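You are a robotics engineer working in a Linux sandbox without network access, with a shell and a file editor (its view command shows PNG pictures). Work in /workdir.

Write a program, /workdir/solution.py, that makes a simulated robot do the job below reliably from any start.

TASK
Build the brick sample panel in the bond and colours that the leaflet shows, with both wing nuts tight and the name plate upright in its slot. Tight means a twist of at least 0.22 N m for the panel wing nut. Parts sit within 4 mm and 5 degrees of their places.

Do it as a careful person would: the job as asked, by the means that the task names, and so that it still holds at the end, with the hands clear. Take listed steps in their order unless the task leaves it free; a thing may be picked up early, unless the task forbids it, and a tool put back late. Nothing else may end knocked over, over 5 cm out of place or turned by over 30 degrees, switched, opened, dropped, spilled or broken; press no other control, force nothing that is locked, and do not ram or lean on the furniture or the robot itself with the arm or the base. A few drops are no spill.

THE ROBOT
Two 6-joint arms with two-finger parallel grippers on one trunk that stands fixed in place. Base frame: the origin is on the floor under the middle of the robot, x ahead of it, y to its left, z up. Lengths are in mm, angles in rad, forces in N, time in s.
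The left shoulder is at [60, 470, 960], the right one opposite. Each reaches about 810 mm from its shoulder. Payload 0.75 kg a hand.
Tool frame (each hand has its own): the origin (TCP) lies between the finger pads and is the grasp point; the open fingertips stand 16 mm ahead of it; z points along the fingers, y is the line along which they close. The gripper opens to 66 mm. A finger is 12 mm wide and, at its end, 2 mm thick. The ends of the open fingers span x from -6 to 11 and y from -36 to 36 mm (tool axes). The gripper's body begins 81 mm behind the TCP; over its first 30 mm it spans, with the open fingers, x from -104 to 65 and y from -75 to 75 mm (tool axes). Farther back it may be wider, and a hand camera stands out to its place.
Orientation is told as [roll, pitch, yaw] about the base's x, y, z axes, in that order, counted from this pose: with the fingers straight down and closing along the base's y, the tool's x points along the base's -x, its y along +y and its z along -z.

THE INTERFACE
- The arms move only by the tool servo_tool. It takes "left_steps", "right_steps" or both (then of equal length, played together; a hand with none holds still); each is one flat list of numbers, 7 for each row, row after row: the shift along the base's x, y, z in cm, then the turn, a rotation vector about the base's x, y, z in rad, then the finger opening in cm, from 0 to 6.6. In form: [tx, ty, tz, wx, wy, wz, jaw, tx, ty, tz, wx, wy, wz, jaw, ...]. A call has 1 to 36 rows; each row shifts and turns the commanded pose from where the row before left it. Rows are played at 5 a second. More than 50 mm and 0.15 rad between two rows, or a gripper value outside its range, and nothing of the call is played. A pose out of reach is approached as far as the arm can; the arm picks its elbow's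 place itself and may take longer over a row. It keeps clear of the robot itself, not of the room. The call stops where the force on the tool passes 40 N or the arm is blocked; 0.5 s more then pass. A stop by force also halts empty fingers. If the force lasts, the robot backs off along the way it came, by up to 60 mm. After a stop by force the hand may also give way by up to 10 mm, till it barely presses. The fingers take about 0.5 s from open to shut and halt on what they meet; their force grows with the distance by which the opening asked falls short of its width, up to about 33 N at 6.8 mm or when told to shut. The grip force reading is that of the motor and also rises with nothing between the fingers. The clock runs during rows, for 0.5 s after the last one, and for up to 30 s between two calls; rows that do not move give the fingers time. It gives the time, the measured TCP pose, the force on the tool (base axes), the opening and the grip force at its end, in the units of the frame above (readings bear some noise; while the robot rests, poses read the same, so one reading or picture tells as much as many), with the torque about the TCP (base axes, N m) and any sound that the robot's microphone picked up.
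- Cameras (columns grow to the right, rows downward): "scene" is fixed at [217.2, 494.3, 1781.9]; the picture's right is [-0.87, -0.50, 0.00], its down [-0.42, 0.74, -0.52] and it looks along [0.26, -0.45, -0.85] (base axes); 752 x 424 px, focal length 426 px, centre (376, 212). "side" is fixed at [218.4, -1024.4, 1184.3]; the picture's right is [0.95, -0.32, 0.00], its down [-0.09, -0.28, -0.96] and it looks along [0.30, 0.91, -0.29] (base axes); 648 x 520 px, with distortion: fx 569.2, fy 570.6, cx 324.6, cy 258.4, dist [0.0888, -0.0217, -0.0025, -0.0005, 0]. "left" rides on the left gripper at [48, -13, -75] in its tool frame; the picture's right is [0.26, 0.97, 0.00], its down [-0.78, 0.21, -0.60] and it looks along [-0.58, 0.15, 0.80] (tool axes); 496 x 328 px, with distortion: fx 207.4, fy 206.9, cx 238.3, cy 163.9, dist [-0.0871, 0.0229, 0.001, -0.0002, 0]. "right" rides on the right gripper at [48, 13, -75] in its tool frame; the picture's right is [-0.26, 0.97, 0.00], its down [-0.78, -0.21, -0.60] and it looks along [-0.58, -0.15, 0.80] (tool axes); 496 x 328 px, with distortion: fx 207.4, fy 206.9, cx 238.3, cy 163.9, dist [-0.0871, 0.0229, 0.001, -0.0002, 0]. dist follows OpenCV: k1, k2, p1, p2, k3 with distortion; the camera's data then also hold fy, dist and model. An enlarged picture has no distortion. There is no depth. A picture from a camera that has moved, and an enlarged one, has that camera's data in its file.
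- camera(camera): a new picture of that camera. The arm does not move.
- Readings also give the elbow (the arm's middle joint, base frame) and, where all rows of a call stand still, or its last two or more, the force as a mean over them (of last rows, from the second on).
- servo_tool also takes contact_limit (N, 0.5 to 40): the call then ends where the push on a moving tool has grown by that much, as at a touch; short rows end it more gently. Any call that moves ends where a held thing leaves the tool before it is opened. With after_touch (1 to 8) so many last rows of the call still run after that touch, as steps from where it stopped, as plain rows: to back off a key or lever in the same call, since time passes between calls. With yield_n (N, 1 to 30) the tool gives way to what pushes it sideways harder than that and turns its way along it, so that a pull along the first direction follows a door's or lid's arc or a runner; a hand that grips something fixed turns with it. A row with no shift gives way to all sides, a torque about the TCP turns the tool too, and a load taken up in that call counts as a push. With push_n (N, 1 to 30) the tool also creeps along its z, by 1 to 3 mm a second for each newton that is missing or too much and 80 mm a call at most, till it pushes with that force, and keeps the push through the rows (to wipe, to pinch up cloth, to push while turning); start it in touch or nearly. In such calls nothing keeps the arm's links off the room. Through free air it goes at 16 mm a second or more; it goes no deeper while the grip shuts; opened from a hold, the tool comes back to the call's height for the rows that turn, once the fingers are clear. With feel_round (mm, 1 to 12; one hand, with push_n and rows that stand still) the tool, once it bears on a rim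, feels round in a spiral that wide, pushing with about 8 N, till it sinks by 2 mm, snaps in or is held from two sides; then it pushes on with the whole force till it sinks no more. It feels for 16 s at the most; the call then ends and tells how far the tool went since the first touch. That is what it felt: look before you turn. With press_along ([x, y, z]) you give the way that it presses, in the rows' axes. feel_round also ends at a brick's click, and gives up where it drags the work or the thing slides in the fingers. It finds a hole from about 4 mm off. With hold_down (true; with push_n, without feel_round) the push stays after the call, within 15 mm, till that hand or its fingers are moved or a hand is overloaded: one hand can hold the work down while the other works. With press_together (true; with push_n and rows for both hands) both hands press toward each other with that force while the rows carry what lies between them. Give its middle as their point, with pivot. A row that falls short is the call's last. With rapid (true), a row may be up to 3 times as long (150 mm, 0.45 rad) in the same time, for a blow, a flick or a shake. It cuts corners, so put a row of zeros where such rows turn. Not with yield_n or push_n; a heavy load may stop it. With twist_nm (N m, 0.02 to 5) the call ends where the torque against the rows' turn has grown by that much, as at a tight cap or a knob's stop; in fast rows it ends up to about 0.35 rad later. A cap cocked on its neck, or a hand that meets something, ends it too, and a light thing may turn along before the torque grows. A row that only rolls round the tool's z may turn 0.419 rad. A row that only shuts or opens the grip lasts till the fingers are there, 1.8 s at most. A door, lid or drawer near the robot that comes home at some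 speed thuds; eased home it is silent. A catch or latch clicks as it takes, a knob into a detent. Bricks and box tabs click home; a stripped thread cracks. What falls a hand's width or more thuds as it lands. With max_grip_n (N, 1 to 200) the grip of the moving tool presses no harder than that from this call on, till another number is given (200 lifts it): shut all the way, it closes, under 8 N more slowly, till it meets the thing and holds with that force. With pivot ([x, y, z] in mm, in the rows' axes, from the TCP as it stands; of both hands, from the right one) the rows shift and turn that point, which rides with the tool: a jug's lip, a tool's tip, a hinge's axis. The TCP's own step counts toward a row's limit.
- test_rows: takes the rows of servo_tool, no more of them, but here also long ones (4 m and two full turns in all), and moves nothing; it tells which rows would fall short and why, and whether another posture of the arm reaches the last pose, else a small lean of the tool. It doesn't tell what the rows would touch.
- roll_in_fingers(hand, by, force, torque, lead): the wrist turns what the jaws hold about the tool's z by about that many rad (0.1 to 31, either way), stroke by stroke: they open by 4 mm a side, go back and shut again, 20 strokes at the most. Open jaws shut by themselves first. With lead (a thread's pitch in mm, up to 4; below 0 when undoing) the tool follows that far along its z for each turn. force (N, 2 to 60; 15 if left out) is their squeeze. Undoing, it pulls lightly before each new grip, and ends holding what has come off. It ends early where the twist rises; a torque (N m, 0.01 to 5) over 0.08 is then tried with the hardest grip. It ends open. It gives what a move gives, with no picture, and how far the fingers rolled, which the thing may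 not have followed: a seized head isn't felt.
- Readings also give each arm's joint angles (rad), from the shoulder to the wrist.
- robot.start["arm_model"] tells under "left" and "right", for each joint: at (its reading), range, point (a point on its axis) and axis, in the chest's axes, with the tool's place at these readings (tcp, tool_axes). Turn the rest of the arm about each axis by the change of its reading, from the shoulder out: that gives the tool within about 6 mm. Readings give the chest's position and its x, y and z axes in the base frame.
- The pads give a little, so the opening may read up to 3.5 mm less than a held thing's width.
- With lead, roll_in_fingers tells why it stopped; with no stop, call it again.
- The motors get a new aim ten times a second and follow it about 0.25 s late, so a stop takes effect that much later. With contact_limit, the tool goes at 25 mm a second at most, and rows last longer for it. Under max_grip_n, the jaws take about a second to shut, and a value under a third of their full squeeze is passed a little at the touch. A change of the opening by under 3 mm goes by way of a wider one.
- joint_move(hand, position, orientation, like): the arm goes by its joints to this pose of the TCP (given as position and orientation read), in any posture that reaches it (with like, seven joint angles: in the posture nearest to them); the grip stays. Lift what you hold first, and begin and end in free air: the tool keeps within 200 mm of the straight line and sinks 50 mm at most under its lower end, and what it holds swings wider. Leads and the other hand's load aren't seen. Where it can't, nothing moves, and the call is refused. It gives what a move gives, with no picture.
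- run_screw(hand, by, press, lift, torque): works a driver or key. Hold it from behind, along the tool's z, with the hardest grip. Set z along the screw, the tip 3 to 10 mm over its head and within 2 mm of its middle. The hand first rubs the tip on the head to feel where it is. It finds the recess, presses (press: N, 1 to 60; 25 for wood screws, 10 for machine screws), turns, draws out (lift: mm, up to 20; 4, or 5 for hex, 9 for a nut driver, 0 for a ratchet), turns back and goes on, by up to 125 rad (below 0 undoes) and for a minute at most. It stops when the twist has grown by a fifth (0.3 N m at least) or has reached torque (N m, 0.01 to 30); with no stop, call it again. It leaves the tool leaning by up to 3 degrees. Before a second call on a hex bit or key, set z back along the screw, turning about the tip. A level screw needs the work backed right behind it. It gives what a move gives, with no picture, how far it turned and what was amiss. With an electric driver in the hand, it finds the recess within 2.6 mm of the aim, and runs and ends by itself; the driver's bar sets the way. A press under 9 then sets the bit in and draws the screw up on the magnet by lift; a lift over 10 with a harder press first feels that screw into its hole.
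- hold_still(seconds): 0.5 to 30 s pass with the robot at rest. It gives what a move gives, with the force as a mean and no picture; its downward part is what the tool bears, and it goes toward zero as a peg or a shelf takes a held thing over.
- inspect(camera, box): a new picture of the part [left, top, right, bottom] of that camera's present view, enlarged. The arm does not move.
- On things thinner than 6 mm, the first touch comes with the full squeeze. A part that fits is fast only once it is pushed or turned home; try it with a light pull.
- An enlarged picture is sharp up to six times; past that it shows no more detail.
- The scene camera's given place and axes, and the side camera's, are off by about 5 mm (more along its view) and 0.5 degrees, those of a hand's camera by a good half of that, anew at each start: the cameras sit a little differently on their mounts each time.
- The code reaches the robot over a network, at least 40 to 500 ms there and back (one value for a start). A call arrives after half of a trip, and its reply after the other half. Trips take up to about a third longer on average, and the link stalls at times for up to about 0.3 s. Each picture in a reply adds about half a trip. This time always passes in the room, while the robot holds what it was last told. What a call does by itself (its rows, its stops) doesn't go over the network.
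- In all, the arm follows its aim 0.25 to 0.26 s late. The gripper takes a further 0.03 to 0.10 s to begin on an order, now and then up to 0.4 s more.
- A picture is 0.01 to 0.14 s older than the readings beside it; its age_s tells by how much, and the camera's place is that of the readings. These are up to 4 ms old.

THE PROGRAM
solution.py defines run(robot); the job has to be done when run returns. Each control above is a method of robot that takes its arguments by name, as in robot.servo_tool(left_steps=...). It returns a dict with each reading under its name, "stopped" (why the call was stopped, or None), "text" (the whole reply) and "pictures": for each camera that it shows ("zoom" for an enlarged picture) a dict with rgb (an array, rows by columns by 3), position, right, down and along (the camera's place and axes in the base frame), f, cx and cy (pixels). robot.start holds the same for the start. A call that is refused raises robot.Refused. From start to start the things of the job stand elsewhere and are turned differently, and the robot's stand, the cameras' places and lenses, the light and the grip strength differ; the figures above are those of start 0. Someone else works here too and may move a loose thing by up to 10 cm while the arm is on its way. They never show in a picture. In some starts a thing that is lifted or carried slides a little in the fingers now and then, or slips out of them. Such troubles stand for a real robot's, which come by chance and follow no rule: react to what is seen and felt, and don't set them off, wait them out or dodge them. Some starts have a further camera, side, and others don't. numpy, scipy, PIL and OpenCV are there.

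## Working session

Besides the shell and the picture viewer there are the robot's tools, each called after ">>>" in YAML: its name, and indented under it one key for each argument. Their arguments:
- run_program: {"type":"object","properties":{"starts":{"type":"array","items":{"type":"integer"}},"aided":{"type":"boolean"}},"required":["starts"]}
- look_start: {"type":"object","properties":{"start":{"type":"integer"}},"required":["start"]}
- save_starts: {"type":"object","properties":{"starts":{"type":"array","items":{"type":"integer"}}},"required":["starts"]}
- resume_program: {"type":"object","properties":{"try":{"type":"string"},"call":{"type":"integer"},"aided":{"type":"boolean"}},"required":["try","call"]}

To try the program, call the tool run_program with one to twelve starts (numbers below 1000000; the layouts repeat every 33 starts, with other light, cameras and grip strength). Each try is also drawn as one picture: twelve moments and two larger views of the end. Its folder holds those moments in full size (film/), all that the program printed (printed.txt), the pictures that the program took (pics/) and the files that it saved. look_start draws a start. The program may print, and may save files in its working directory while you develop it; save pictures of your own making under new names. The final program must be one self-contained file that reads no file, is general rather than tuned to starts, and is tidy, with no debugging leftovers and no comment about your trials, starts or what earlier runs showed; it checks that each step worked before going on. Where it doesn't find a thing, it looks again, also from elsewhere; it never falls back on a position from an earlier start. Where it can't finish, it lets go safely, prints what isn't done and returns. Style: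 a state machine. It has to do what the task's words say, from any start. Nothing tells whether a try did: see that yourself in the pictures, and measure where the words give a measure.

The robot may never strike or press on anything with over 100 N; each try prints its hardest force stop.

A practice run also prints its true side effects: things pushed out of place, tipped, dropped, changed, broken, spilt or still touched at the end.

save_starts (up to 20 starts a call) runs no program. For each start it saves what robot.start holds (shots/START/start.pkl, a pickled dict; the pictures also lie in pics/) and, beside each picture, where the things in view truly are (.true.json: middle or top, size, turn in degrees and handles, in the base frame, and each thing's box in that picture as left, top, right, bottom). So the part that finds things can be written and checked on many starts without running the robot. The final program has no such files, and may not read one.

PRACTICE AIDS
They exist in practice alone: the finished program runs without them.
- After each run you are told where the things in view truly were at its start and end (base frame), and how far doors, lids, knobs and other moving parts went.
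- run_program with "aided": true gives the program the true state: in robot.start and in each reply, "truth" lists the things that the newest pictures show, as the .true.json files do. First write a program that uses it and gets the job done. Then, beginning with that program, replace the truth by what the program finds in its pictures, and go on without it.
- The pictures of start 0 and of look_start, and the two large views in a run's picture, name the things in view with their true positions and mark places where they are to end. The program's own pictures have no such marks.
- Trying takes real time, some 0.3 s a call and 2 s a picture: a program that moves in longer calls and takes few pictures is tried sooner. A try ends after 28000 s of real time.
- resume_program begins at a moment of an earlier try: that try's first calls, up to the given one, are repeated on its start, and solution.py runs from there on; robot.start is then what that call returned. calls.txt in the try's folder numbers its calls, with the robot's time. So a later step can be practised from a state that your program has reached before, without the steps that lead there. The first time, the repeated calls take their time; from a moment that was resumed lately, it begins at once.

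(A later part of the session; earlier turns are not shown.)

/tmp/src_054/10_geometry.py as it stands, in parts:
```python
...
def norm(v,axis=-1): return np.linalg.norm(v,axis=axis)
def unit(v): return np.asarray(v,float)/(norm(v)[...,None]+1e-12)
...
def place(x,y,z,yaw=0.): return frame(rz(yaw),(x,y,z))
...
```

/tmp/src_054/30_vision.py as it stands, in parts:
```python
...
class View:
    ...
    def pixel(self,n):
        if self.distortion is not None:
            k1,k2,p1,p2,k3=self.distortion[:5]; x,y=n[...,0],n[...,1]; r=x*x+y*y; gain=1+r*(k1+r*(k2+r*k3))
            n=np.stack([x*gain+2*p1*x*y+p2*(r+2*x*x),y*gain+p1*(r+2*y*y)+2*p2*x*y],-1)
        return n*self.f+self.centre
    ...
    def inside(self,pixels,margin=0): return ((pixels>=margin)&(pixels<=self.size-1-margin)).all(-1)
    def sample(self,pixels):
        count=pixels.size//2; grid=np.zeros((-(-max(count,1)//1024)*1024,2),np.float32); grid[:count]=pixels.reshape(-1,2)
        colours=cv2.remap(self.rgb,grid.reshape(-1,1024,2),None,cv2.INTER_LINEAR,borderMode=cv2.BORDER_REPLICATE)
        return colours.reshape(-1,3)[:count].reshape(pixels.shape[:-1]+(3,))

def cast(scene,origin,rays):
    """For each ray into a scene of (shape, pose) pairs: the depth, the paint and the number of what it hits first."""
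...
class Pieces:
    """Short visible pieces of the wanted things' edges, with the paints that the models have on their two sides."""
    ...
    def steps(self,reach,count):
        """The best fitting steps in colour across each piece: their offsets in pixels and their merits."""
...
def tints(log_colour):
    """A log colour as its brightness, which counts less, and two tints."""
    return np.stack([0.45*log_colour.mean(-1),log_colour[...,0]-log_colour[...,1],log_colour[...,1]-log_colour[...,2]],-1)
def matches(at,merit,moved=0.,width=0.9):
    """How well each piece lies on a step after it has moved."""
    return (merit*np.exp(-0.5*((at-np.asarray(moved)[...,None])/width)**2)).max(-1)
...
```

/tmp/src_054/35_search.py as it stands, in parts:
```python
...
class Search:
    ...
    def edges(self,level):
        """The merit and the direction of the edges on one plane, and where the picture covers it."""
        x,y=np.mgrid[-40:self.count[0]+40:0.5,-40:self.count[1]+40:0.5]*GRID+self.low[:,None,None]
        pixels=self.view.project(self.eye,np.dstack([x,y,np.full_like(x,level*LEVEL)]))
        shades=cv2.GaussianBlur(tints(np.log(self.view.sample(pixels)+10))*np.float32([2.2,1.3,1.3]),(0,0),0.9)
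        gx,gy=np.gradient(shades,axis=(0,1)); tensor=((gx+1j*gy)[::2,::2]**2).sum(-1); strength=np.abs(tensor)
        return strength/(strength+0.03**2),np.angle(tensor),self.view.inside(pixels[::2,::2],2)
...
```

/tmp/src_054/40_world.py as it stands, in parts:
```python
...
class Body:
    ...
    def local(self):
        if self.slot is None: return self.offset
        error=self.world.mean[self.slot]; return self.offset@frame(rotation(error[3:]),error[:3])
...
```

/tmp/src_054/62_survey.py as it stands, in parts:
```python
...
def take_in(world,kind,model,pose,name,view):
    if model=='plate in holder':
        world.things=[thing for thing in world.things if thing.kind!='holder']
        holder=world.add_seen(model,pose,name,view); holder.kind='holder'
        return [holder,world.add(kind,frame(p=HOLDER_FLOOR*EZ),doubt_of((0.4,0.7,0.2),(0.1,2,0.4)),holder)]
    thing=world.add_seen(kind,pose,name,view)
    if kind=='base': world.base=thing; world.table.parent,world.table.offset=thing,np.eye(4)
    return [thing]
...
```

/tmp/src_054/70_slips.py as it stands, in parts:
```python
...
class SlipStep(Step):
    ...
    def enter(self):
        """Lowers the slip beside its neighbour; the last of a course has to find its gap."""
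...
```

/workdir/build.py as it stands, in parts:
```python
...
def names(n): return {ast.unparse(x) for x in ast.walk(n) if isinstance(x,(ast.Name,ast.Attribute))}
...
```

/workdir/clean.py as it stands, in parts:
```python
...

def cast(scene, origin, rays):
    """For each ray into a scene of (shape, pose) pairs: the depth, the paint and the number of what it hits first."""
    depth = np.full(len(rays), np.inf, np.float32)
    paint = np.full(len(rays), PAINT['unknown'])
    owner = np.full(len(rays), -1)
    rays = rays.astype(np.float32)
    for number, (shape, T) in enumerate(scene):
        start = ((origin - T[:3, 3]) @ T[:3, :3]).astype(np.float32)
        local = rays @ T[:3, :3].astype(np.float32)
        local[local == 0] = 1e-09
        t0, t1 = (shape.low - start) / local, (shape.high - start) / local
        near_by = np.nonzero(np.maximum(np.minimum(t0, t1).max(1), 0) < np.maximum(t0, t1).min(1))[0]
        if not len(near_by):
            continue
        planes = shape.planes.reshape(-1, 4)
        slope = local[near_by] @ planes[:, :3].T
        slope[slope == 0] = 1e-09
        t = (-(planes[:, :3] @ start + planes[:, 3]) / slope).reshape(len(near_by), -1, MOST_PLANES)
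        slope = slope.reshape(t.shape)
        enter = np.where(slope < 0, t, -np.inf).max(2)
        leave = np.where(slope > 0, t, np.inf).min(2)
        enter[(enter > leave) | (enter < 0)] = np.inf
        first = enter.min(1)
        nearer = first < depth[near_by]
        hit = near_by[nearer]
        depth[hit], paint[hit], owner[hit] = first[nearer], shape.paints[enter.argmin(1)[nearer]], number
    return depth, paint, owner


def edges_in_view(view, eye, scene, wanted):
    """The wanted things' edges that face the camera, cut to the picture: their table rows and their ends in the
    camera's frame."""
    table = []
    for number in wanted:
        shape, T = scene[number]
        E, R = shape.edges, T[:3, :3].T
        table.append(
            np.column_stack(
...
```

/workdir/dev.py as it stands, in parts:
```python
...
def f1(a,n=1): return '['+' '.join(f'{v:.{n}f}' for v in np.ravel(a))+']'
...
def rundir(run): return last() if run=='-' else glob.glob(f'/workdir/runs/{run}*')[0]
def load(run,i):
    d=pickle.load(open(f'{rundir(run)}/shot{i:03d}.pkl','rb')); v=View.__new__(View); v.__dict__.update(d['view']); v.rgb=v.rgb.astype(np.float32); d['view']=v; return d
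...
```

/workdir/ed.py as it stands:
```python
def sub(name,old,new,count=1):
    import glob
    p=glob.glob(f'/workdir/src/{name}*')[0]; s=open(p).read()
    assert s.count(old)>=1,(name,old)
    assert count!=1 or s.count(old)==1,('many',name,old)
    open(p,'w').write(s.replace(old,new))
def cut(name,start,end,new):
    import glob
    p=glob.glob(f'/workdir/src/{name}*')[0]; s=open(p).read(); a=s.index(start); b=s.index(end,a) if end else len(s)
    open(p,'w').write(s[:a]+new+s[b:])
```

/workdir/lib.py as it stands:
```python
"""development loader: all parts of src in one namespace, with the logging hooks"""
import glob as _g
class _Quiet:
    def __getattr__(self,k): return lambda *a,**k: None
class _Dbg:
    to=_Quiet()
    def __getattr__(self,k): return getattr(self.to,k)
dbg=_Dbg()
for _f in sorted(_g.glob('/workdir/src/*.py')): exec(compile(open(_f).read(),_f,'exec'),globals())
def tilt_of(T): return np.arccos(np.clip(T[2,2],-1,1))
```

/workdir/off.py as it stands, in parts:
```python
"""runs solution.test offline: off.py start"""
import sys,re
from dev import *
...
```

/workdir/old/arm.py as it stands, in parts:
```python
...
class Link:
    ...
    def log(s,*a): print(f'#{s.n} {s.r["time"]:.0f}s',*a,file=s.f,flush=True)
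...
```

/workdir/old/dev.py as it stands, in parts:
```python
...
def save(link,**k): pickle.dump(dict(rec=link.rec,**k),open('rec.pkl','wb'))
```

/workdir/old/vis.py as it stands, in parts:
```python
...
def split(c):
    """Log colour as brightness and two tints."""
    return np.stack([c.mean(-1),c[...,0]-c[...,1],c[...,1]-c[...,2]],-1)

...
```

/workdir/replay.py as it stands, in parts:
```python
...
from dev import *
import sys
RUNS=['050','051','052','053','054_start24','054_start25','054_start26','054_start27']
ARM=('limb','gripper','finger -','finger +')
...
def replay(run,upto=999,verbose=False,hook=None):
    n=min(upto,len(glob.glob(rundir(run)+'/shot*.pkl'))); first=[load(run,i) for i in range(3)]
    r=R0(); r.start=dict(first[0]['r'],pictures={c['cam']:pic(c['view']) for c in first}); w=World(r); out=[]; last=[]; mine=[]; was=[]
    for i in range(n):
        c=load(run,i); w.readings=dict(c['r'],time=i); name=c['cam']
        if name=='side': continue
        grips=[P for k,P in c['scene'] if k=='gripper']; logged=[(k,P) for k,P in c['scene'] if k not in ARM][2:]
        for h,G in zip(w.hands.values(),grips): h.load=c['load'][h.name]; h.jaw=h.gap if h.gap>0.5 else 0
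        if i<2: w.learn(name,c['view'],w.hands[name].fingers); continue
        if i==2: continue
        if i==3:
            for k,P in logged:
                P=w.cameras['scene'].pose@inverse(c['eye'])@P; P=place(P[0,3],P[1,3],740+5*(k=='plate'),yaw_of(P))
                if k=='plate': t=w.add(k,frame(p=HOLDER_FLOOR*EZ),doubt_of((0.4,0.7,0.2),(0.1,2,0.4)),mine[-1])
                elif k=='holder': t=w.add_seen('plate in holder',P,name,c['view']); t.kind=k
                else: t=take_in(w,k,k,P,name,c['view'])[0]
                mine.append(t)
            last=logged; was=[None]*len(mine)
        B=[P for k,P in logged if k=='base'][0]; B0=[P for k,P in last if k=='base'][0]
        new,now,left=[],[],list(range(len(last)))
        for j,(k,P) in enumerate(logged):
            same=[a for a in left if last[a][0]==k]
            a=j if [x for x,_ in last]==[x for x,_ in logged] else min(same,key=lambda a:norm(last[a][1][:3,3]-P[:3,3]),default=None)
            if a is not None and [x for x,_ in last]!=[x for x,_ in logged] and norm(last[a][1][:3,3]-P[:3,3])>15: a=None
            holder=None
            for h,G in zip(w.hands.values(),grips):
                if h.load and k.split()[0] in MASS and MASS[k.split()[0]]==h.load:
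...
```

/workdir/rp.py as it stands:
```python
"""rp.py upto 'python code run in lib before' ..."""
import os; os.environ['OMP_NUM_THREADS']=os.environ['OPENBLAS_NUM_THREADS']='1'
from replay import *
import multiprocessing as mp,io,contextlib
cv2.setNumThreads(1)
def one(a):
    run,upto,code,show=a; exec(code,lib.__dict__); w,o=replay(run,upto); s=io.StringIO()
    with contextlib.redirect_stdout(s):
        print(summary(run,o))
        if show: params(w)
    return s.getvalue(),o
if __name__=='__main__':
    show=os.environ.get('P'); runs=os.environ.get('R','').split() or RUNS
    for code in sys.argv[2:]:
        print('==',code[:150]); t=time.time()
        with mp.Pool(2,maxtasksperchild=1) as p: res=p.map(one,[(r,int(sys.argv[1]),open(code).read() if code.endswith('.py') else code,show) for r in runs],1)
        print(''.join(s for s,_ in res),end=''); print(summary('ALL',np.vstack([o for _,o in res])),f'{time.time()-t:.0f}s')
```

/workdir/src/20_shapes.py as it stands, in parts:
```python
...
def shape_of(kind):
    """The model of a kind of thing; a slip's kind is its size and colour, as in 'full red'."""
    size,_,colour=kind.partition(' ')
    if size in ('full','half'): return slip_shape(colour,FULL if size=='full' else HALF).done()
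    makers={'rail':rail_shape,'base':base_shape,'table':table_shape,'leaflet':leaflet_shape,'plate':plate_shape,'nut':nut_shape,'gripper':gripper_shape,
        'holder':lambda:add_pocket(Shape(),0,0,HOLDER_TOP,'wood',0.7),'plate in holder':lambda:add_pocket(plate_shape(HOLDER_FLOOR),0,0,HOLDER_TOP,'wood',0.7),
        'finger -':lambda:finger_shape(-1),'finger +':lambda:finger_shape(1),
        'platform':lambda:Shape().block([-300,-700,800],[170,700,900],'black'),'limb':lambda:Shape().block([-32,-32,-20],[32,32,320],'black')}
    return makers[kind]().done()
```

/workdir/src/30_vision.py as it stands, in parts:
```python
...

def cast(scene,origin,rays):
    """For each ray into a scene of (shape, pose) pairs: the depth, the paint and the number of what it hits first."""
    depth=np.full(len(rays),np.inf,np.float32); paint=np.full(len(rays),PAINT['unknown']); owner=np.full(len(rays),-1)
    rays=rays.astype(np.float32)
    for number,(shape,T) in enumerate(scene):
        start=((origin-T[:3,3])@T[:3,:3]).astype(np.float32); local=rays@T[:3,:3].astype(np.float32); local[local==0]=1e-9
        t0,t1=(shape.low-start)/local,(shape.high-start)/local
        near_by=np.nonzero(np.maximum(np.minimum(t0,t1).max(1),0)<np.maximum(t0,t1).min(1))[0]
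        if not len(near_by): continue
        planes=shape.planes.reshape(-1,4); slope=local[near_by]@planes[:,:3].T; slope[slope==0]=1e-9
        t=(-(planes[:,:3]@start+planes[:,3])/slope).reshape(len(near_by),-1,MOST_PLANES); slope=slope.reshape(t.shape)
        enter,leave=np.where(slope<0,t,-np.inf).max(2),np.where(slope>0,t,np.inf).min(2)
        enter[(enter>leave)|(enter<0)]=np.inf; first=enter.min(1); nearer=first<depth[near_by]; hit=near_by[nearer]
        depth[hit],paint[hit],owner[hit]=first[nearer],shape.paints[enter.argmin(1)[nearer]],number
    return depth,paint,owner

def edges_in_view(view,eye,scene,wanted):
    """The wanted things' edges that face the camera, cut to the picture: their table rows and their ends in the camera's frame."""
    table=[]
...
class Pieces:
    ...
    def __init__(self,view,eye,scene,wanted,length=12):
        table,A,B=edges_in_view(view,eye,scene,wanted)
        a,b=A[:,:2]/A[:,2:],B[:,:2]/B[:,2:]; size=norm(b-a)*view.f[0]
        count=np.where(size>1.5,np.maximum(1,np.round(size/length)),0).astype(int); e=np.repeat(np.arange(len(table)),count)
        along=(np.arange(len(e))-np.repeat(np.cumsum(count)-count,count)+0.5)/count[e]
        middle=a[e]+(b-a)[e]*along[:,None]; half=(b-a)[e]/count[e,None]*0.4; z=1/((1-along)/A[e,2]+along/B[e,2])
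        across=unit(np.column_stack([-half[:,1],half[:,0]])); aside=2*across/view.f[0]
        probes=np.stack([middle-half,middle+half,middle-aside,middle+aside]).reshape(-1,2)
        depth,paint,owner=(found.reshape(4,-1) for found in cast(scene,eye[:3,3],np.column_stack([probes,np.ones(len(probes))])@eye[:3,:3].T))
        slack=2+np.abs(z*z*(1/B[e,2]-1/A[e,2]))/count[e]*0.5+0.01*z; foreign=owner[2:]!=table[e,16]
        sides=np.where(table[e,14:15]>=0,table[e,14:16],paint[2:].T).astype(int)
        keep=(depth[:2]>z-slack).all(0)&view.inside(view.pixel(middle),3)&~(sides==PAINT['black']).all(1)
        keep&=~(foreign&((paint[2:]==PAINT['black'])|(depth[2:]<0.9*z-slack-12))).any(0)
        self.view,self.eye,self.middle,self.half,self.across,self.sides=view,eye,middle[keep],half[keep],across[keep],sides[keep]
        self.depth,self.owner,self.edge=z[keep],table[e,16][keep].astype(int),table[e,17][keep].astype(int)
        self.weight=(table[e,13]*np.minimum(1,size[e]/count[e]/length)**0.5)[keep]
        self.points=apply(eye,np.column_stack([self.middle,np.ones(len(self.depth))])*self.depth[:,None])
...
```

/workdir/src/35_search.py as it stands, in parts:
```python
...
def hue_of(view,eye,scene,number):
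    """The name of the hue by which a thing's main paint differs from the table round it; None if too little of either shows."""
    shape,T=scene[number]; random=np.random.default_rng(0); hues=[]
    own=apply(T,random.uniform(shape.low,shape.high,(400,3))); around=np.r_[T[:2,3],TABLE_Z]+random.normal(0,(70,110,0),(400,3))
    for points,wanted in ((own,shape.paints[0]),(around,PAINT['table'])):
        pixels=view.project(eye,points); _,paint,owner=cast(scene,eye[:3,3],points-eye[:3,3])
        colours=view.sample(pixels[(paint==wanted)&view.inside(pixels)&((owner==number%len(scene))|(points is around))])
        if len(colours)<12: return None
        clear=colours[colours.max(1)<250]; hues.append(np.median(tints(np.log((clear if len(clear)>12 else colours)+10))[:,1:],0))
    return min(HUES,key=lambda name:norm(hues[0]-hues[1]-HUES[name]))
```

```bash
cd /workdir; pr -m -t -w 130 <(head -30 /tmp/a.txt | cut -c1-60) <(head -30 /tmp/b.txt| cut -c1-60); grep -E "look ([0-9]|1[0-9]) " runs/050_start20/log.txt | cut -c1-140 | head -20
```

```text
4 left q0.68 [-4.5 1.4 2.4] [4.1 -1.4 -2.1]			 4 left q0.56 [9.0 5.1 -2.8] [0.6 -0.3 0.9]
5 left q0.65 [-1.4 -1.6 -0.9] [0.3 -0.0 -0.0]			 5 left q0.50 [-5.1 -1.5 -3.9] [0.3 -0.3 -0.1]
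6 right q0.36 [0.0 0.1 -0.1] [0.0 -0.0 0.0]			 6 right q0.34 [0.0 0.0 0.0] [0.0 0.0 0.0]
7 right q0.55 [-10.8 21.7 1.6] [2.5 2.6 4.0]			 7 right q0.38 [0.0 0.0 0.0] [0.0 0.0 0.0]
8 left q0.71 [-5.0 -0.3 -2.0] [0.7 1.2 -0.7]			 8 right q0.52 [-1.5 10.7 4.4] [-2.4 -3.8 2.7]
9 left q0.73 [0.4 0.1 -0.1] [0.1 -0.0 -0.1]			 9 left q0.49 [0.3 -3.9 5.3] [-0.6 0.2 -0.4]
10 right q0.35 [-5.3 5.4 -5.9] [-1.2 0.1 1.3]			 10 left q0.51 [-0.0 -0.5 1.4] [0.0 -0.3 -0.2]
11 left q0.53 [-3.3 -0.6 0.0] [0.2 -0.2 -0.2]			 11 right q0.46 [2.0 1.6 1.3] [0.3 0.1 -0.3]
12 right q0.39 [0.8 -0.0 1.5] [0.1 -0.1 -0.0]			 12 left q0.56 [-3.2 -1.8 -0.3] [0.1 0.1 -0.2]
13 left q0.46 [-1.3 -0.6 -0.8] [0.2 -0.3 -0.4]			 13 right q0.52 [-0.1 -0.3 -0.2] [-0.1 0.1 -0.1]
14 right q0.33 [-0.3 1.5 0.0] [-0.0 -0.1 0.1]			 14 left q0.55 [-0.8 -0.6 0.1] [0.1 -0.0 -0.1]
15 left q0.44 [-0.1 0.0 0.5] [-0.1 0.2 -0.0]			 15 right q0.43 [-0.0 0.3 0.7] [0.0 0.0 0.0]
16 right q0.21 [0.7 -0.4 0.4] [-0.0 -0.2 -0.2]			 16 left q0.49 [-1.2 -0.2 0.8] [0.2 0.0 -0.1]
17 right q0.22 [0.0 -0.0 0.0] [-0.0 -0.0 -0.0]			 17 right q0.40 [-0.7 -1.2 -1.3] [0.1 -0.3 0.8]
18 left q0.53 [-0.1 1.4 -4.3] [0.7 0.5 0.1]			 18 right q0.38 [0.7 -0.1 -0.1] [0.1 -0.1 -0.1]
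19 right q0.36 [-2.7 1.1 -0.0] [0.3 0.5 0.4]			 19 left q0.65 [1.8 1.0 -0.7] [0.4 -0.1 0.1]
20 left q0.56 [-0.0 -0.6 -0.1] [-0.0 0.0 0.0]			 20 right q0.43 [-0.3 0.4 0.2] [-0.2 -0.1 -0.2]
21 left q0.53 [-0.1 0.1 -0.4] [0.0 0.1 0.0]			 21 left q0.52 [-0.6 1.2 1.0] [0.2 0.1 0.3]
22 right q0.39 [-2.1 0.0 -0.3] [-0.3 0.1 -0.0]			 22 left q0.57 [0.3 0.0 0.6] [-0.1 0.0 0.0]
23 left q0.55 [0.4 -0.1 0.5] [-0.0 -0.0 0.0]			 23 right q0.54 [-0.1 -0.1 -1.5] [-0.3 -0.0 0.1]
24 right q0.39 [-1.8 1.1 1.2] [-0.2 0.2 0.3]			 24 left q0.55 [0.1 0.1 -0.3] [0.0 0.1 -0.1]
26 left q0.69 [0.5 -0.0 -0.5] [-0.0 -0.2 0.1]			 25 right q0.49 [0.3 0.2 0.2] [-0.0 0.0 0.1]
27 left q0.65 [0.8 0.2 0.0] [-0.0 -0.1 0.1]			 27 left q0.65 [4.7 -0.6 0.1] [-0.2 -0.8 0.7]
28 left q0.51 [-1.0 -0.3 1.7] [-0.1 -0.1 -0.4]			 28 left q0.69 [0.4 0.2 -0.3] [0.0 -0.1 -0.1]
29 right q0.24 [0.0 0.0 0.0] [0.0 0.0 0.0]			 29 left q0.42 [-2.4 0.3 -1.6] [0.4 0.4 -0.3]
31 right q0.23 [0.0 -0.0 0.2] [0.0 -0.0 -0.0]			 30 right q0.49 [0.3 -0.2 0.5] [0.0 -0.2 -0.2]
32 left q0.47 [-0.5 -0.5 0.6] [-0.0 0.0 -0.1]			 32 right q0.50 [-0.5 0.4 -0.6] [0.0 0.1 0.2]
33 left q0.53 [0.8 0.1 -0.4] [-0.0 -0.1 0.1]			 33 left q0.44 [0.2 0.3 -0.1] [0.0 -0.0 -0.0]
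34 right q0.28 [-0.9 1.2 0.2] [0.2 0.2 0.4]			 34 left q0.56 [-0.1 -0.1 -0.4] [-0.0 0.1 -0.0]
35 left q0.50 [0.3 0.6 -0.3] [0.0 0.1 0.2]			 35 right q0.49 [0.2 0.2 -0.4] [0.1 0.2 0.1]
#0 0s look 0 left q0.74 n28 x1.7 hand[0.0 0.0 0.0][0.0 0.0 0.0]
#1 1s look 1 right q0.73 n32 x0.9 hand[0.0 0.0 0.0][0.0 0.0 0.0]
#8 12s look 2 scene q0.00 n2 x0.0
#8 12s look 3 scene q0.59 n1307 x2.3
#10 49s look 4 left q0.68 n280 x1.8 hand[1.4 2.8 2.9][4.2 -1.6 -1.8]
#12 53s look 5 left q0.67 n239 x1.2 hand[-0.4 0.0 -0.1][0.4 -0.1 -0.0]
#14 59s look 6 right q0.57 n320 x2.0 hand[-1.7 2.3 0.7][0.8 0.3 1.5]
#16 64s look 7 right q0.55 n381 x1.4 hand[2.3 -2.3 1.7][0.1 -0.3 -0.1]
#18 70s look 8 left q0.67 n169 x1.7 hand[-4.1 -1.6 -0.4][0.2 1.0 -0.8]
#20 73s look 9 left q0.69 n168 x1.0 hand[-0.1 0.2 -0.1][0.1 -0.0 -0.1]
#31 92s look 10 right q0.61 n371 x3.5 hand[-3.3 -0.9 0.8][-0.0 0.1 0.2] full brown[-1.9 -2.5 -0.3][0.3 -0.8 0.3] m0.67
#32 92s look 11 left q0.58 n259 x2.5 hand[-0.4 -1.2 -0.0][0.2 -0.2 0.1] full brown[-0.1 -1.7 0.5][-0.2 0.2 -0.6] m0.80
#36 98s look 12 right q0.63 n238 x1.7 hand[0.1 -0.4 0.4][0.0 -0.0 -0.0] full brown[-0.6 0.4 -1.3][0.1 0.1 -0.0] m0.74
#37 98s look 13 left q0.66 n227 x1.7 hand[-0.2 0.1 -0.7][0.1 -0.0 -0.0] full brown[-0.3 0.1 -0.0][-0.0 0.1 -0.1] m0.80
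#42 108s look 14 right q0.60 n315 x1.7 hand[0.1 -0.2 -0.1][-0.0 0.0 -0.0]
#43 108s look 15 left q0.63 n307 x1.9 hand[0.1 0.7 -0.1][-0.1 0.0 0.1]
#45 116s look 16 right q0.44 n178 x2.0 hand[-0.5 -0.6 -0.2][-0.2 0.1 0.2]
#47 118s look 17 right q0.42 n199 x1.5 hand[0.3 0.1 -0.1][-0.0 -0.1 -0.0]
#56 136s look 18 left q0.57 n423 x3.1 hand[-0.3 0.6 -0.7][0.3 0.1 -0.1] full brown[0.0 -0.9 -2.4][-0.2 -0.8 -0.6] m0.68
#57 136s look 19 right q0.48 n242 x2.4 hand[-0.8 0.8 -0.6][-0.1 0.0 -0.1] full brown[-0.4 1.0 0.3][0.2 0.2 0.4] m0.56
```

```bash
cd /workdir; python3 - <<'E'
s=open('replay.py').read()
old=s[s.index("        if i==3:\n"):s.index("        B=[P for k,P in logged if k=='base']")]
new='''        if i==3:
            text=open(rundir(run)+'/log.txt').read().split(' look 3 ')[0]
            for k,xyz,yaw in re.findall(r'found ([a-z ]+) \\[(.*)\\] (\\S+)',text):
                mine+=take_in(w,k,'plate in holder' if k=='plate' else k,place(*map(float,xyz.split()),float(yaw)*DEG),name,c['view'])
            last=logged; was=[None]*len(mine); assert [t.kind for t in mine]==[k for k,_ in logged]
'''
s=s.replace(old,new).replace('import sys','import sys,re')
s=s.replace("        if i==2: continue\n","        if i==2: continue\n        if c['n']==prev and i<12: continue\n        prev=c['n']\n").replace("out=[];","out=[]; prev=0;")
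open('replay.py','w').write(s)
E
python3 rp.py 60 pass
cat > t27.py <<'E'
from replay import *
# colours on both sides of well placed edges
rows=[]
for run in RUNS:
    if run=='054_start26': continue
    n=len(glob.glob(rundir(run)+'/shot*'))
    for i in range(3,min(n,130),2):
        c=load(run,i); v=c['view']; scene=[(shape_of(k),P) for k,P in c['scene']]
        want=[j for j,(k,P) in enumerate(c['scene']) if k not in ARM+('table','platform')]
        if not want: continue
        p=Pieces(v,c['eye'],scene,want)
        if len(p)<30: continue
        at,m=p.steps(4,3); q=np.average(matches(at,m),weights=p.weight)
        if q<0.42: continue
        offs=np.array([-2.5,2.5]); px=v.pixel(p.middle[:,None,None]+offs[:,None,None]*p.across[:,None,None]/v.f[0]+np.linspace(-1,1,5)[:,None]*p.half[:,None,None])
        col=np.log(v.sample(px).mean(2)+10); mt=matches(at,m)
        # normals hit on both sides
        N=[]
        for k in (-1,1):
            probes=p.middle+k*2*p.across/v.f[0]; ex=np.array([1e-3,0]); ey=np.array([0,1e-3]); X=[]
            for d in (0*ex,0.1*ex,0.1*ey):
                r=np.column_stack([probes+d,np.ones(len(p))])@c['eye'][:3,:3].T; X.append(r*np.minimum(cast(scene,c['eye'][:3,3],r)[0],1e5)[:,None])
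            N.append(unit(np.cross(X[2]-X[0],X[1]-X[0]))[:,2])
        for j in range(len(p)): rows.append((RUNS.index(run),c['cam']=='scene',*p.sides[j],N[0][j],N[1][j],*col[j,0],*col[j,1],mt[j],p.depth[j]/v.f[0],'full' in c['scene'][p.owner[j]][0] or 'half' in c['scene'][p.owner[j]][0]))
rows=np.array(rows,float); np.save('/tmp/edges.npy',rows); print(rows.shape)
E
python3 t27.py
```

```text
== pass
050          early q 0.650 | later q 0.478 min 0.17 shift 1.34 max 6.4 turn 0.28
051          early q 0.563 | later q 0.557 min 0.42 shift 0.85 max 2.2 turn 0.18
052          early q 0.512 | later q 0.535 min 0.37 shift 1.39 max 6.7 turn 0.27
053          early q 0.582 | later q 0.561 min 0.43 shift 1.00 max 3.6 turn 0.21
054_start24  early q 0.581 | later q 0.560 min 0.36 shift 0.85 max 2.2 turn 0.16
054_start25  early q 0.541 | later q 0.539 min 0.41 shift 0.78 max 3.1 turn 0.15
054_start26  early q 0.473 | later q 0.461 min 0.32 shift 2.03 max 11.0 turn 0.26
054_start27  early q 0.542 | later q 0.539 min 0.39 shift 0.78 max 2.3 turn 0.16
ALL          early q 0.555 | later q 0.532 min 0.17 shift 1.08 max 11.0 turn 0.21 60s
(122478, 15)
```

```bash
cd /workdir; cat > t28.py <<'E'
from dev import *
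r=np.load('/tmp/edges.npy'); names=list(COLOURS); cls=collections.defaultdict(list)
for x in r:
    a,b=(names[int(x[2])],'top' if abs(x[4])>0.7 else 'side'),(names[int(x[3])],'top' if abs(x[5])>0.7 else 'side'); d=x[9:12]-x[6:9]
    if a>b: a,b,d=b,a,-d
    cls[a,b].append(np.r_[d.mean(),d[0]-d[1],d[1]-d[2],x[12],x[0]])
for (a,b),v in sorted(cls.items(),key=lambda kv:-len(kv[1]))[:60]:
    v=np.array(v); e=LOG_COLOURS[PAINT[b[0]]]-LOG_COLOURS[PAINT[a[0]]]; pc=np.percentile(v[:,:3],[16,50,84],axis=0)
    print(f'{a[0]+" "+a[1]:13s}>{b[0]+" "+b[1]:13s} n{len(v):6d} match {v[:,3].mean():.2f} | exp {f1([e.mean(),e[0]-e[1],e[1]-e[2]],2)} | med {f1(pc[1],2)} sd {f1((pc[2]-pc[0])/2,2)} | by run',f1([np.median(v[v[:,4]==k,0]) for k in np.unique(v[:,4])],1))
E
python3 t28.py
```

```text
steel top    >table top     n 13214 match 0.67 | exp [0.02 0.14 0.27] | med [-0.25 0.09 0.14] sd [0.24 0.02 0.02] | by run [-0.3 -0.2 -0.2 -0.2 -0.3 -0.2 -0.3]
steel side   >steel top     n 10883 match 0.45 | exp [0.00 0.00 0.00] | med [0.50 -0.03 -0.03] sd [0.34 0.04 0.05] | by run [0.5 0.5 0.6 0.6 0.5 0.5 0.5]
steel side   >table top     n  8619 match 0.45 | exp [0.02 0.14 0.27] | med [0.16 0.07 0.12] sd [0.32 0.03 0.04] | by run [0.1 0.4 0.4 0.2 -0.0 0.2 0.0]
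brown side   >steel side    n  4853 match 0.68 | exp [0.50 -0.29 -0.28] | med [0.68 -0.20 -0.15] sd [0.23 0.05 0.04] | by run [0.6 0.7 0.7 0.7 0.7 0.7 0.7]
dark top     >steel top     n  3511 match 0.70 | exp [0.68 0.00 0.05] | med [0.55 0.00 0.02] sd [0.28 0.03 0.04] | by run [0.6 0.5 0.6 0.4 0.6 0.4 0.6]
brown top    >table top     n  3508 match 0.60 | exp [0.51 -0.16 -0.02] | med [0.25 -0.12 -0.01] sd [0.31 0.03 0.03] | by run [0.2 0.2 0.3 0.2 0.2 0.5 0.0]
dark top     >steel side    n  3462 match 0.54 | exp [0.68 0.00 0.05] | med [0.35 -0.00 0.02] sd [0.23 0.02 0.02] | by run [0.4 0.3 0.4 0.2 0.3 0.2 0.4]
steel side   >unknown side  n  3439 match 0.50 | exp [-0.15 0.00 0.00] | med [-0.26 0.16 0.09] sd [0.87 0.13 0.11] | by run [-0.5 -0.4 -0.2 -0.2 -0.5 0.1 -0.8]
dark top     >table top     n  3396 match 0.48 | exp [0.69 0.14 0.32] | med [0.27 0.07 0.14] sd [0.23 0.04 0.06] | by run [0.2 0.3 0.4 0.3 0.2 0.3 0.4]
dark side    >dark top      n  3382 match 0.35 | exp [0.00 0.00 0.00] | med [0.14 -0.02 -0.04] sd [0.51 0.05 0.08] | by run [0.2 0.3 0.1 0.1 0.1 0.1 0.1]
brown side   >brown top     n  3243 match 0.47 | exp [0.00 0.00 0.00] | med [0.54 -0.02 -0.02] sd [0.28 0.05 0.03] | by run [0.5 0.7 0.6 0.7 0.5 0.5 0.5]
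steel side   >steel side    n  2961 match 0.23 | exp [0.00 0.00 0.00] | med [0.01 0.00 0.00] sd [0.27 0.03 0.03] | by run [0.0 0.0 0.0 -0.0 0.0 -0.0 0.5]
hole top     >steel top     n  2804 match 0.87 | exp [1.31 -0.05 -0.02] | med [0.89 -0.04 -0.06] sd [0.27 0.03 0.05] | by run [0.9 0.7 0.8 0.9 0.9 0.9 0.9]
dark top     >hole top      n  2531 match 0.77 | exp [-0.63 0.05 0.07] | med [-0.80 0.00 0.00] sd [0.30 0.02 0.02] | by run [-0.8 -0.8 -0.7 -0.7 -0.8 -0.9 -0.9]
dark top     >dark top      n  2413 match 0.37 | exp [0.00 0.00 0.00] | med [-0.17 0.01 -0.00] sd [0.27 0.05 0.07] | by run [-0.2 -0.2 -0.2 -0.1 -0.2 -0.1 -0.2]
mortar side  >mortar side   n  2051 match 0.28 | exp [0.00 0.00 0.00] | med [-0.01 0.00 0.00] sd [0.35 0.04 0.04] | by run [0.0 0.0 0.0 -0.0 0.0 -0.0 -0.0]
paper side   >unknown side  n  1950 match 0.39 | exp [-0.32 0.00 -0.07] | med [-0.64 0.16 0.07] sd [0.54 0.11 0.09] | by run [-1.0 -0.6 -0.8 -0.5 -0.8 -0.2 -0.8]
mortar side  >table top     n  1943 match 0.44 | exp [0.02 0.14 0.26] | med [0.09 0.06 0.10] sd [0.28 0.04 0.04] | by run [0.0 0.2 0.1 0.1 0.2 0.2 0.0]
red top      >table top     n  1907 match 0.86 | exp [0.48 -0.70 -0.12] | med [0.27 -0.56 -0.07] sd [0.21 0.09 0.03] | by run [0.3 0.3 0.3 0.3 0.3 0.3 0.0]
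brown side   >steel top     n  1839 match 0.77 | exp [0.50 -0.29 -0.28] | med [0.65 -0.20 -0.15] sd [0.39 0.05 0.05] | by run [0.7 0.8 0.8 0.5 0.7 0.4 0.4]
buff side    >steel side    n  1820 match 0.65 | exp [-0.02 -0.17 -0.35] | med [0.16 -0.09 -0.18] sd [0.15 0.02 0.04] | by run [0.1 0.2 0.2 0.2 0.2 0.1]
brown side   >mortar side   n  1759 match 0.67 | exp [0.49 -0.29 -0.27] | med [0.40 -0.20 -0.14] sd [0.16 0.05 0.05] | by run [0.4 0.4 0.4 0.4 0.4 0.4 0.4]
red side     >red top       n  1579 match 0.42 | exp [0.00 0.00 0.00] | med [0.66 -0.10 -0.05] sd [0.33 0.19 0.07] | by run [0.7 0.7 0.7 0.7 0.6 0.6 0.6]
paper side   >paper top     n  1577 match 0.36 | exp [0.00 0.00 0.00] | med [-0.10 -0.02 -0.01] sd [0.48 0.10 0.04] | by run [-0.2 -0.4 -0.3 0.2 0.1 -0.2 -0.1]
paper side   >table top     n  1513 match 0.59 | exp [-0.16 0.14 0.20] | med [-0.32 0.07 0.10] sd [0.26 0.02 0.02] | by run [-0.4 -0.4 -0.5 -0.2 -0.2 -0.3 -0.5]
buff top     >table top     n  1457 match 0.42 | exp [-0.00 -0.03 -0.08] | med [-0.35 0.01 -0.03] sd [0.27 0.03 0.04] | by run [-0.4 -0.4 -0.4 -0.3 -0.4 -0.1 -0.5]
brown side   >table top     n  1447 match 0.68 | exp [0.51 -0.16 -0.02] | med [0.47 -0.13 -0.02] sd [0.35 0.05 0.04] | by run [0.4 0.6 0.6 0.6 0.2 0.6 0.4]
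paper side   >steel side    n  1366 match 0.35 | exp [-0.17 0.00 -0.07] | med [0.06 -0.02 -0.05] sd [0.33 0.05 0.04] | by run [0.2 -0.0 0.1 -0.0 -0.0 -0.1 0.2]
red side     >table top     n  1240 match 0.81 | exp [0.48 -0.70 -0.12] | med [0.79 -0.62 -0.12] sd [0.29 0.08 0.07] | by run [0.8 0.8 0.8 0.8 0.8 0.9 0.4]
paper top    >table top     n  1185 match 0.46 | exp [-0.16 0.14 0.20] | med [-0.34 0.06 0.09] sd [0.27 0.02 0.04] | by run [-0.4 -0.4 -0.1 -0.4 -0.3 -0.4 -0.5]
buff side    >buff top      n  1140 match 0.46 | exp [0.00 0.00 0.00] | med [0.49 -0.04 -0.05] sd [0.20 0.05 0.04] | by run [0.4 0.6 0.6 0.6 0.6 0.4 0.4]
paper side   >unknown top   n  1123 match 0.45 | exp [-0.32 0.00 -0.07] | med [-0.41 0.05 -0.02] sd [0.30 0.10 0.11] | by run [-0.5 -0.4 -0.7 -0.4 -0.7 -0.2 -0.8]
mortar side  >red side      n  1085 match 0.71 | exp [-0.46 0.83 0.38] | med [-0.41 0.66 0.21] sd [0.21 0.15 0.06] | by run [-0.4 -0.4 -0.4 -0.4 -0.4 -0.4 -0.4]
brass side   >table top     n  1058 match 0.74 | exp [0.33 -0.09 -0.89] | med [0.36 -0.14 -0.54] sd [0.28 0.05 0.16] | by run [0.3 0.4 0.3 0.5 0.2 0.6 0.3]
steel top    >unknown side  n  1004 match 0.54 | exp [-0.15 0.00 0.00] | med [-0.50 0.19 0.12] sd [1.15 0.22 0.15] | by run [-1.2 -0.5 -0.7 0.1 -0.8 0.2 -1.4]
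red side     >steel side    n   972 match 0.70 | exp [0.46 -0.83 -0.39] | med [0.71 -0.67 -0.22] sd [0.20 0.15 0.07] | by run [0.7 0.7 0.7 0.7 0.7 0.7]
steel top    >steel top     n   866 match 0.25 | exp [0.00 0.00 0.00] | med [-0.05 0.01 0.01] sd [0.23 0.03 0.03] | by run [-0.2 -0.1 -0.0 -0.0 -0.1 0.1 0.0]
buff side    >mortar side   n   835 match 0.59 | exp [-0.02 -0.17 -0.34] | med [-0.20 -0.09 -0.16] sd [0.18 0.03 0.03] | by run [-0.1 -0.3 -0.2 -0.3 -0.2 -0.2 -0.1]
brass top    >table top     n   835 match 0.63 | exp [0.33 -0.09 -0.89] | med [0.10 -0.08 -0.47] sd [0.33 0.05 0.14] | by run [0.1 0.1 0.2 0.3 -0.1 0.2 0.1]
buff side    >table top     n   827 match 0.34 | exp [-0.00 -0.03 -0.08] | med [-0.18 -0.02 -0.06] sd [0.19 0.02 0.03] | by run [-0.2 -0.1 -0.2 -0.2 -0.1 -0.2 -0.2]
mortar top   >red top       n   600 match 0.63 | exp [-0.46 0.83 0.38] | med [-0.43 0.62 0.18] sd [0.17 0.15 0.07] | by run [-0.5 -0.4 -0.4 -0.4 -0.5 -0.5 -0.2]
mortar side  >mortar top    n   550 match 0.27 | exp [0.00 0.00 0.00] | med [0.34 -0.01 -0.02] sd [0.23 0.04 0.04] | by run [0.3 0.4 0.4 0.3 0.4 0.4 0.3]
brown top    >mortar top    n   548 match 0.66 | exp [0.49 -0.29 -0.27] | med [0.42 -0.19 -0.13] sd [0.15 0.03 0.04] | by run [0.5 0.4 0.5 0.3 0.4 0.4 0.5]
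brass side   >brass top     n   544 match 0.39 | exp [0.00 0.00 0.00] | med [0.26 -0.05 -0.06] sd [0.37 0.08 0.30] | by run [0.2 0.2 0.4 -0.0 0.3 0.3 0.2]
paper side   >steel top     n   541 match 0.40 | exp [-0.17 0.00 -0.07] | med [0.17 -0.02 -0.04] sd [0.28 0.03 0.02] | by run [0.3 0.3 0.1 0.0 0.1 -0.1 0.1]
buff side    >steel top     n   476 match 0.56 | exp [-0.02 -0.17 -0.35] | med [0.14 -0.08 -0.17] sd [0.33 0.03 0.04] | by run [-0.1 0.2 0.3 0.1 -0.3 0.0]
mortar top   >table top     n   439 match 0.50 | exp [0.02 0.14 0.26] | med [-0.13 0.07 0.12] sd [0.23 0.06 0.05] | by run [-0.2 -0.1 -0.1 -0.1 -0.1 -0.2 -0.2]
mortar side  >steel side    n   437 match 0.39 | exp [0.00 0.00 -0.01] | med [0.38 -0.02 -0.03] sd [0.36 0.04 0.04] | by run [0.3 0.4 0.4 0.4 0.4 0.5 0.3]
table top    >wood side     n   427 match 0.47 | exp [-0.12 0.05 0.04] | med [-0.49 0.05 0.05] sd [0.19 0.02 0.03] | by run [-0.5 -0.6 -0.5 -0.6 -0.4 -0.5 -0.4]
hole side    >steel top     n   425 match 0.61 | exp [1.31 -0.05 -0.02] | med [0.28 0.01 0.02] sd [0.21 0.02 0.02] | by run [0.3 0.3 0.3 0.3 0.3 0.2 0.2]
brass top    >unknown top   n   409 match 0.47 | exp [0.17 -0.22 -1.16] | med [-0.97 0.16 0.62] sd [0.47 0.07 0.33] | by run [-0.8 -0.7 -1.0 -0.7 -1.2 -1.0 -1.1]
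table top    >yellow top    n   402 match 0.31 | exp [-0.31 0.02 1.12] | med [-0.08 0.01 0.34] sd [0.38 0.14 0.38] | by run [0.0 -0.1 -0.1 -0.0 0.0 -0.1 -0.7]
red side     >steel top     n   401 match 0.81 | exp [0.46 -0.83 -0.39] | med [0.60 -0.68 -0.24] sd [0.48 0.12 0.08] | by run [0.6 0.6 0.8 0.7 0.3 0.5 0.3]
brown top    >unknown side  n   363 match 0.38 | exp [0.35 -0.29 -0.28] | med [-0.09 0.00 -0.00] sd [0.37 0.06 0.08] | by run [-0.1 -0.2 -0.9 -0.1 0.1 0.1 0.5]
wood side    >wood top      n   362 match 0.51 | exp [0.00 0.00 0.00] | med [0.51 -0.06 -0.04] sd [0.11 0.03 0.04] | by run [0.5 0.5 0.5 0.5 0.4 0.5 0.4]
yellow side  >yellow top    n   352 match 0.46 | exp [0.00 0.00 0.00] | med [0.67 -0.23 -0.73] sd [0.25 0.08 0.40] | by run [0.7 0.6 0.7 0.6 0.4 0.7 0.9]
paper side   >paper side    n   348 match 0.36 | exp [0.00 0.00 0.00] | med [-0.36 0.02 0.04] sd [0.39 0.09 0.04] | by run [-0.0 -0.5 -0.4 -0.2 -0.1 -0.2 -0.9]
brown top    >paper side    n   348 match 0.73 | exp [0.67 -0.29 -0.22] | med [0.30 -0.19 -0.11] sd [0.29 0.04 0.03] | by run [0.3 0.4 0.4 0.3 0.2 0.3 0.1]
buff top     >mortar top    n   332 match 0.59 | exp [-0.02 -0.17 -0.34] | med [-0.20 -0.08 -0.16] sd [0.10 0.03 0.04] | by run [-0.2 -0.2 -0.2 -0.2 -0.2 -0.2 -0.2]
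brown top    >dark top      n   310 match 0.86 | exp [-0.18 -0.29 -0.33] | med [-0.20 -0.21 -0.19] sd [0.37 0.02 0.03] | by run [-0.2 0.0 -0.3 -0.2 -0.2 -0.1 -0.3]
```

```bash
cd /workdir; python3 - <<'E'
from ed import *
cut('30_','def cast(','def edges_in_view','''def cast(scene,origin,rays):
    """For each ray into a scene of (shape, pose) pairs, of what it hits first: the depth, the paint, the number and how far the face looks up."""
    depth=np.full(len(rays),np.inf,np.float32); paint=np.full(len(rays),PAINT['unknown']); owner=np.full(len(rays),-1); up=np.zeros(len(rays))
    rays=rays.astype(np.float32)
    for number,(shape,T) in enumerate(scene):
        start=((origin-T[:3,3])@T[:3,:3]).astype(np.float32); local=rays@T[:3,:3].astype(np.float32); local[local==0]=1e-9
        t0,t1=(shape.low-start)/local,(shape.high-start)/local
        near_by=np.nonzero(np.maximum(np.minimum(t0,t1).max(1),0)<np.maximum(t0,t1).min(1))[0]
        if not len(near_by): continue
        planes=shape.planes.reshape(-1,4); slope=local[near_by]@planes[:,:3].T; slope[slope==0]=1e-9
        t=(-(planes[:,:3]@start+planes[:,3])/slope).reshape(len(near_by),-1,MOST_PLANES); slope=slope.reshape(t.shape)
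        fronts=np.where(slope<0,t,-np.inf); enter,leave=fronts.max(2),np.where(slope>0,t,np.inf).min(2)
        enter[(enter>leave)|(enter<0)]=np.inf; first=enter.min(1); nearer=first<depth[near_by]; hit=near_by[nearer]; solid=enter.argmin(1)[nearer]
        depth[hit],paint[hit],owner[hit]=first[nearer],shape.paints[solid],number
        up[hit]=shape.planes[solid,fronts[nearer,solid].argmax(1),:3]@T[2,:3]
    return depth,paint,owner,up

''')
sub('30_',"depth,paint,owner=(found.reshape","depth,paint,owner,up=(found.reshape")
sub('30_',"        self.depth,self.owner,self.edge=","        self.up=up[2:].T[keep]\n        self.depth,self.owner,self.edge=")
sub('35_',"_,paint,owner=cast(","_,paint,owner,_=cast(")
E
cat > t27.py <<'E'
from replay import *
D=collections.defaultdict(list); pic=0
for run in RUNS:
    if run=='054_start26': continue
    n=len(glob.glob(rundir(run)+'/shot*'))
    for i in list(range(3,12))+list(range(12,n,3)):
        c=load(run,i); v=c['view']; scene=[(shape_of(k),P) for k,P in c['scene']]
        want=[j for j,(k,P) in enumerate(c['scene']) if k not in ('limb','gripper','table','platform') and (not k.startswith('finger') or norm(P[:3,3]-c['eye'][:3,3])>150)]
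        if not want or c['cam']=='side': continue
        p=Pieces(v,c['eye'],scene,want)
        if len(p)<30: continue
        at,m=p.steps(4,3); q=np.average(matches(at,m),weights=p.weight)
        if q<0.42: continue
        offs=np.arange(-18,19); px=v.pixel(p.middle[:,None,None]+offs[:,None,None]*p.across[:,None,None]/v.f[0]+np.linspace(-1,1,5)[:,None]*p.half[:,None,None])
        g=np.mgrid[4:v.size[0]:12,4:v.size[1]:12].reshape(2,-1).T.astype(float); k=cast(scene,c['eye'][:3,3],v.rays(c['eye'],g))[1]; tb=v.sample(g[k==PAINT['table']]); tb=tb[tb.max(1)<250] if len(tb) else tb
        white=np.median(np.log(tb+10),0) if len(tb)>30 else np.full(3,np.nan)
        ok=v.inside(px[:,:,2],1).all(1); N=ok.sum(); pic+=1
        for key,val in dict(prof=v.sample(px).mean(2).astype(np.float32),sides=p.sides,up=p.up,weight=p.weight,grain=p.depth/v.f[0],kind=np.array([c['scene'][o][0] for o in p.owner])).items(): D[key].append(val[ok])
        D['white'].append(np.tile(white,(N,1))); D['pic'].append(np.tile([pic,RUNS.index(run),['left','right','scene'].index(c['cam'])],(N,1)))
D={k:np.concatenate(v) for k,v in D.items()}; pickle.dump(D,open('/tmp/edges.pkl','wb')); print(D['prof'].shape)
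_,first=np.unique(D['pic'][:,0],return_index=True); W=tints(D['white'][first]); P=D['pic'][first]
for r in np.unique(P[:,1]):
    print(RUNS[r],*[f"{f1(np.nanmedian(W[s],0)[1:],2)}±{f1(np.nanstd(W[s],0)[1:],2)} nan{np.isnan(W[s,0]).mean():.2f}" for c in range(3) if (s:=(P[:,1]==r)&(P[:,2]==c)).any()])
E
python3 t27.py
```

```text
(138262, 37, 3)
050 [0.13 0.21]±[0.02 0.03] nan0.00 [0.11 0.22]±[0.02 0.02] nan0.06 [0.11 0.20]±[0.02 0.02] nan0.00
051 [0.11 0.17]±[0.02 0.02] nan0.38 [0.12 0.18]±[0.02 0.02] nan0.28 [0.16 0.22]±[0.02 0.02] nan0.50
052 [0.09 0.18]±[0.03 0.02] nan0.15 [0.12 0.20]±[0.02 0.01] nan0.22 [0.13 0.17]±[0.01 0.01] nan0.08
053 [0.12 0.21]±[0.01 0.02] nan0.18 [0.11 0.19]±[0.01 0.01] nan0.29 [0.16 0.25]±[0.01 0.01] nan0.36
054_start24 [0.08 0.15]±[0.01 0.01] nan0.10 [0.10 0.19]±[0.01 0.01] nan0.29 [0.11 0.16]±[0.00 0.01] nan0.00
054_start25 [0.14 0.25]±[0.02 0.03] nan0.12 [0.14 0.23]±[0.02 0.03] nan0.41 [0.12 0.24]±[0.03 0.03] nan0.00
054_start27 [0.10 0.17]±[0.04 0.02] nan0.00 [0.11 0.17]±[0.01 0.01] nan0.00 [0.06 0.16]±[0.02 0.02] nan0.25
```

```bash
cd /workdir; cat > t28.py <<'E'
from dev import *
D=pickle.load(open('/tmp/edges.pkl','rb')); L=np.log(D['prof']+10); names=list(COLOURS)
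T=lambda l:np.stack([l.mean(-1),l[...,0]-l[...,1],l[...,1]-l[...,2]],-1)
col=T(L[:,[15,21]]); W=T(D['white']); fine=D['grain']<0.8
for k,n in enumerate(names):
    out=f'{n:8s} old {f1(T(LOG_COLOURS[k]),2)}'
    for lo,hi in ((0.7,2),(-0.3,0.3)):
        s=(D['sides']==k)&(D['up']>lo)&(D['up']<hi)&fine[:,None]
        if s.sum()<50: out+=' '*60; continue
        v=col[s]; pc=np.percentile(v,[16,50,84],axis=0); rel=(col-W[:,None])[s]; pr=np.nanpercentile(rel,[16,50,84],axis=0)
        out+=f' | n{s.sum():6d} {f1(pc[1],2)}±{f1((pc[2]-pc[0])/2,2)} rel {f1(pr[1],2)}±{f1((pr[2]-pr[0])/2,2)}'
    print(out)
E
python3 t28.py
```

```text
table    old [5.09 0.14 0.27] | n 15530 [4.74 0.12 0.20]±[0.46 0.04 0.04] rel [-0.15 0.01 0.00]±[0.30 0.02 0.03]                                                            
steel    old [5.08 0.00 0.00] | n 16977 [4.92 0.02 0.04]±[0.39 0.03 0.04] rel [0.02 -0.09 -0.15]±[0.37 0.02 0.03] | n 22282 [4.58 0.03 0.05]±[0.27 0.03 0.04] rel [-0.43 -0.07 -0.14]±[0.31 0.03 0.04]
dark     old [4.40 0.00 -0.05] | n  9378 [4.21 0.02 0.02]±[0.33 0.03 0.05] rel [-0.72 -0.09 -0.17]±[0.40 0.03 0.04] | n  2686 [4.01 0.04 0.07]±[0.38 0.06 0.09] rel [-0.86 -0.07 -0.13]±[0.48 0.06 0.09]
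brown    old [4.58 0.29 0.28] | n  5322 [4.53 0.24 0.21]±[0.39 0.04 0.04] rel [-0.38 0.13 0.01]±[0.30 0.03 0.02] | n  6021 [3.93 0.24 0.21]±[0.24 0.06 0.05] rel [-1.01 0.13 0.02]±[0.33 0.06 0.05]
red      old [4.61 0.83 0.39] | n  3501 [4.70 0.72 0.27]±[0.42 0.08 0.04] rel [-0.34 0.61 0.08]±[0.32 0.08 0.03] | n  2784 [4.08 0.77 0.30]±[0.21 0.11 0.07] rel [-0.97 0.66 0.12]±[0.31 0.12 0.07]
buff     old [5.09 0.17 0.35] | n  2726 [5.02 0.10 0.23]±[0.46 0.05 0.05] rel [0.22 -0.01 0.04]±[0.40 0.05 0.04] | n  3265 [4.51 0.13 0.25]±[0.33 0.03 0.05] rel [-0.50 0.03 0.07]±[0.35 0.03 0.05]
mortar   old [5.07 0.00 0.01] | n  1572 [4.94 0.03 0.06]±[0.41 0.04 0.04] rel [0.06 -0.08 -0.14]±[0.35 0.03 0.03] | n  6825 [4.44 0.04 0.07]±[0.31 0.04 0.05] rel [-0.58 -0.07 -0.11]±[0.37 0.04 0.05]
brass    old [4.76 0.22 1.16] | n   728 [4.74 0.19 0.72]±[0.33 0.05 0.16] rel [-0.17 0.10 0.54]±[0.26 0.05 0.15] | n  1423 [4.31 0.24 0.79]±[0.30 0.05 0.18] rel [-0.61 0.17 0.68]±[0.32 0.04 0.13]
yellow   old [4.78 0.15 1.39] | n   904 [5.11 0.12 0.59]±[0.32 0.08 0.37] rel [0.09 0.01 0.39]±[0.33 0.09 0.38] | n   633 [4.62 0.20 0.83]±[0.31 0.05 0.37] rel [-0.40 0.09 0.64]±[0.29 0.05 0.37]
wood     old [4.97 0.18 0.31] | n   344 [5.32 0.09 0.22]±[0.32 0.09 0.11] rel [0.08 -0.01 0.02]±[0.28 0.07 0.07] | n   216 [4.74 0.19 0.28]±[0.25 0.03 0.04] rel [-0.43 0.06 0.07]±[0.25 0.03 0.03]
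hole     old [3.77 0.05 0.02] | n  2082 [3.52 0.01 0.02]±[0.56 0.03 0.04] rel [-1.36 -0.09 -0.18]±[0.61 0.03 0.04] | n   373 [4.60 0.02 0.03]±[0.46 0.06 0.09] rel [-0.40 -0.07 -0.15]±[0.62 0.10 0.36]
paper    old [5.25 0.00 0.07] | n  1161 [4.35 0.17 0.11]±[0.64 0.11 0.06] rel [-0.33 0.03 -0.06]±[0.53 0.09 0.06] | n   322 [4.79 0.06 0.08]±[0.23 0.02 0.02] rel [0.25 -0.06 -0.09]±[0.24 0.02 0.02]
black    old [3.71 0.00 -0.05] | n   187 [4.53 0.01 -0.00]±[0.18 0.04 0.04] rel [-0.22 -0.10 -0.17]±[0.29 0.02 0.04] | n   722 [3.78 0.07 0.08]±[0.29 0.08 0.06] rel [-1.26 -0.03 -0.11]±[0.45 0.08 0.06]
unknown  old [4.93 0.00 0.00] | n   280 [3.90 0.32 1.13]±[0.38 0.08 0.30] rel [-1.14 0.22 0.97]±[0.35 0.06 0.25] | n  7020 [4.62 0.21 0.16]±[0.45 0.13 0.11] rel [-0.66 0.12 -0.01]±[0.61 0.09 0.08]
```

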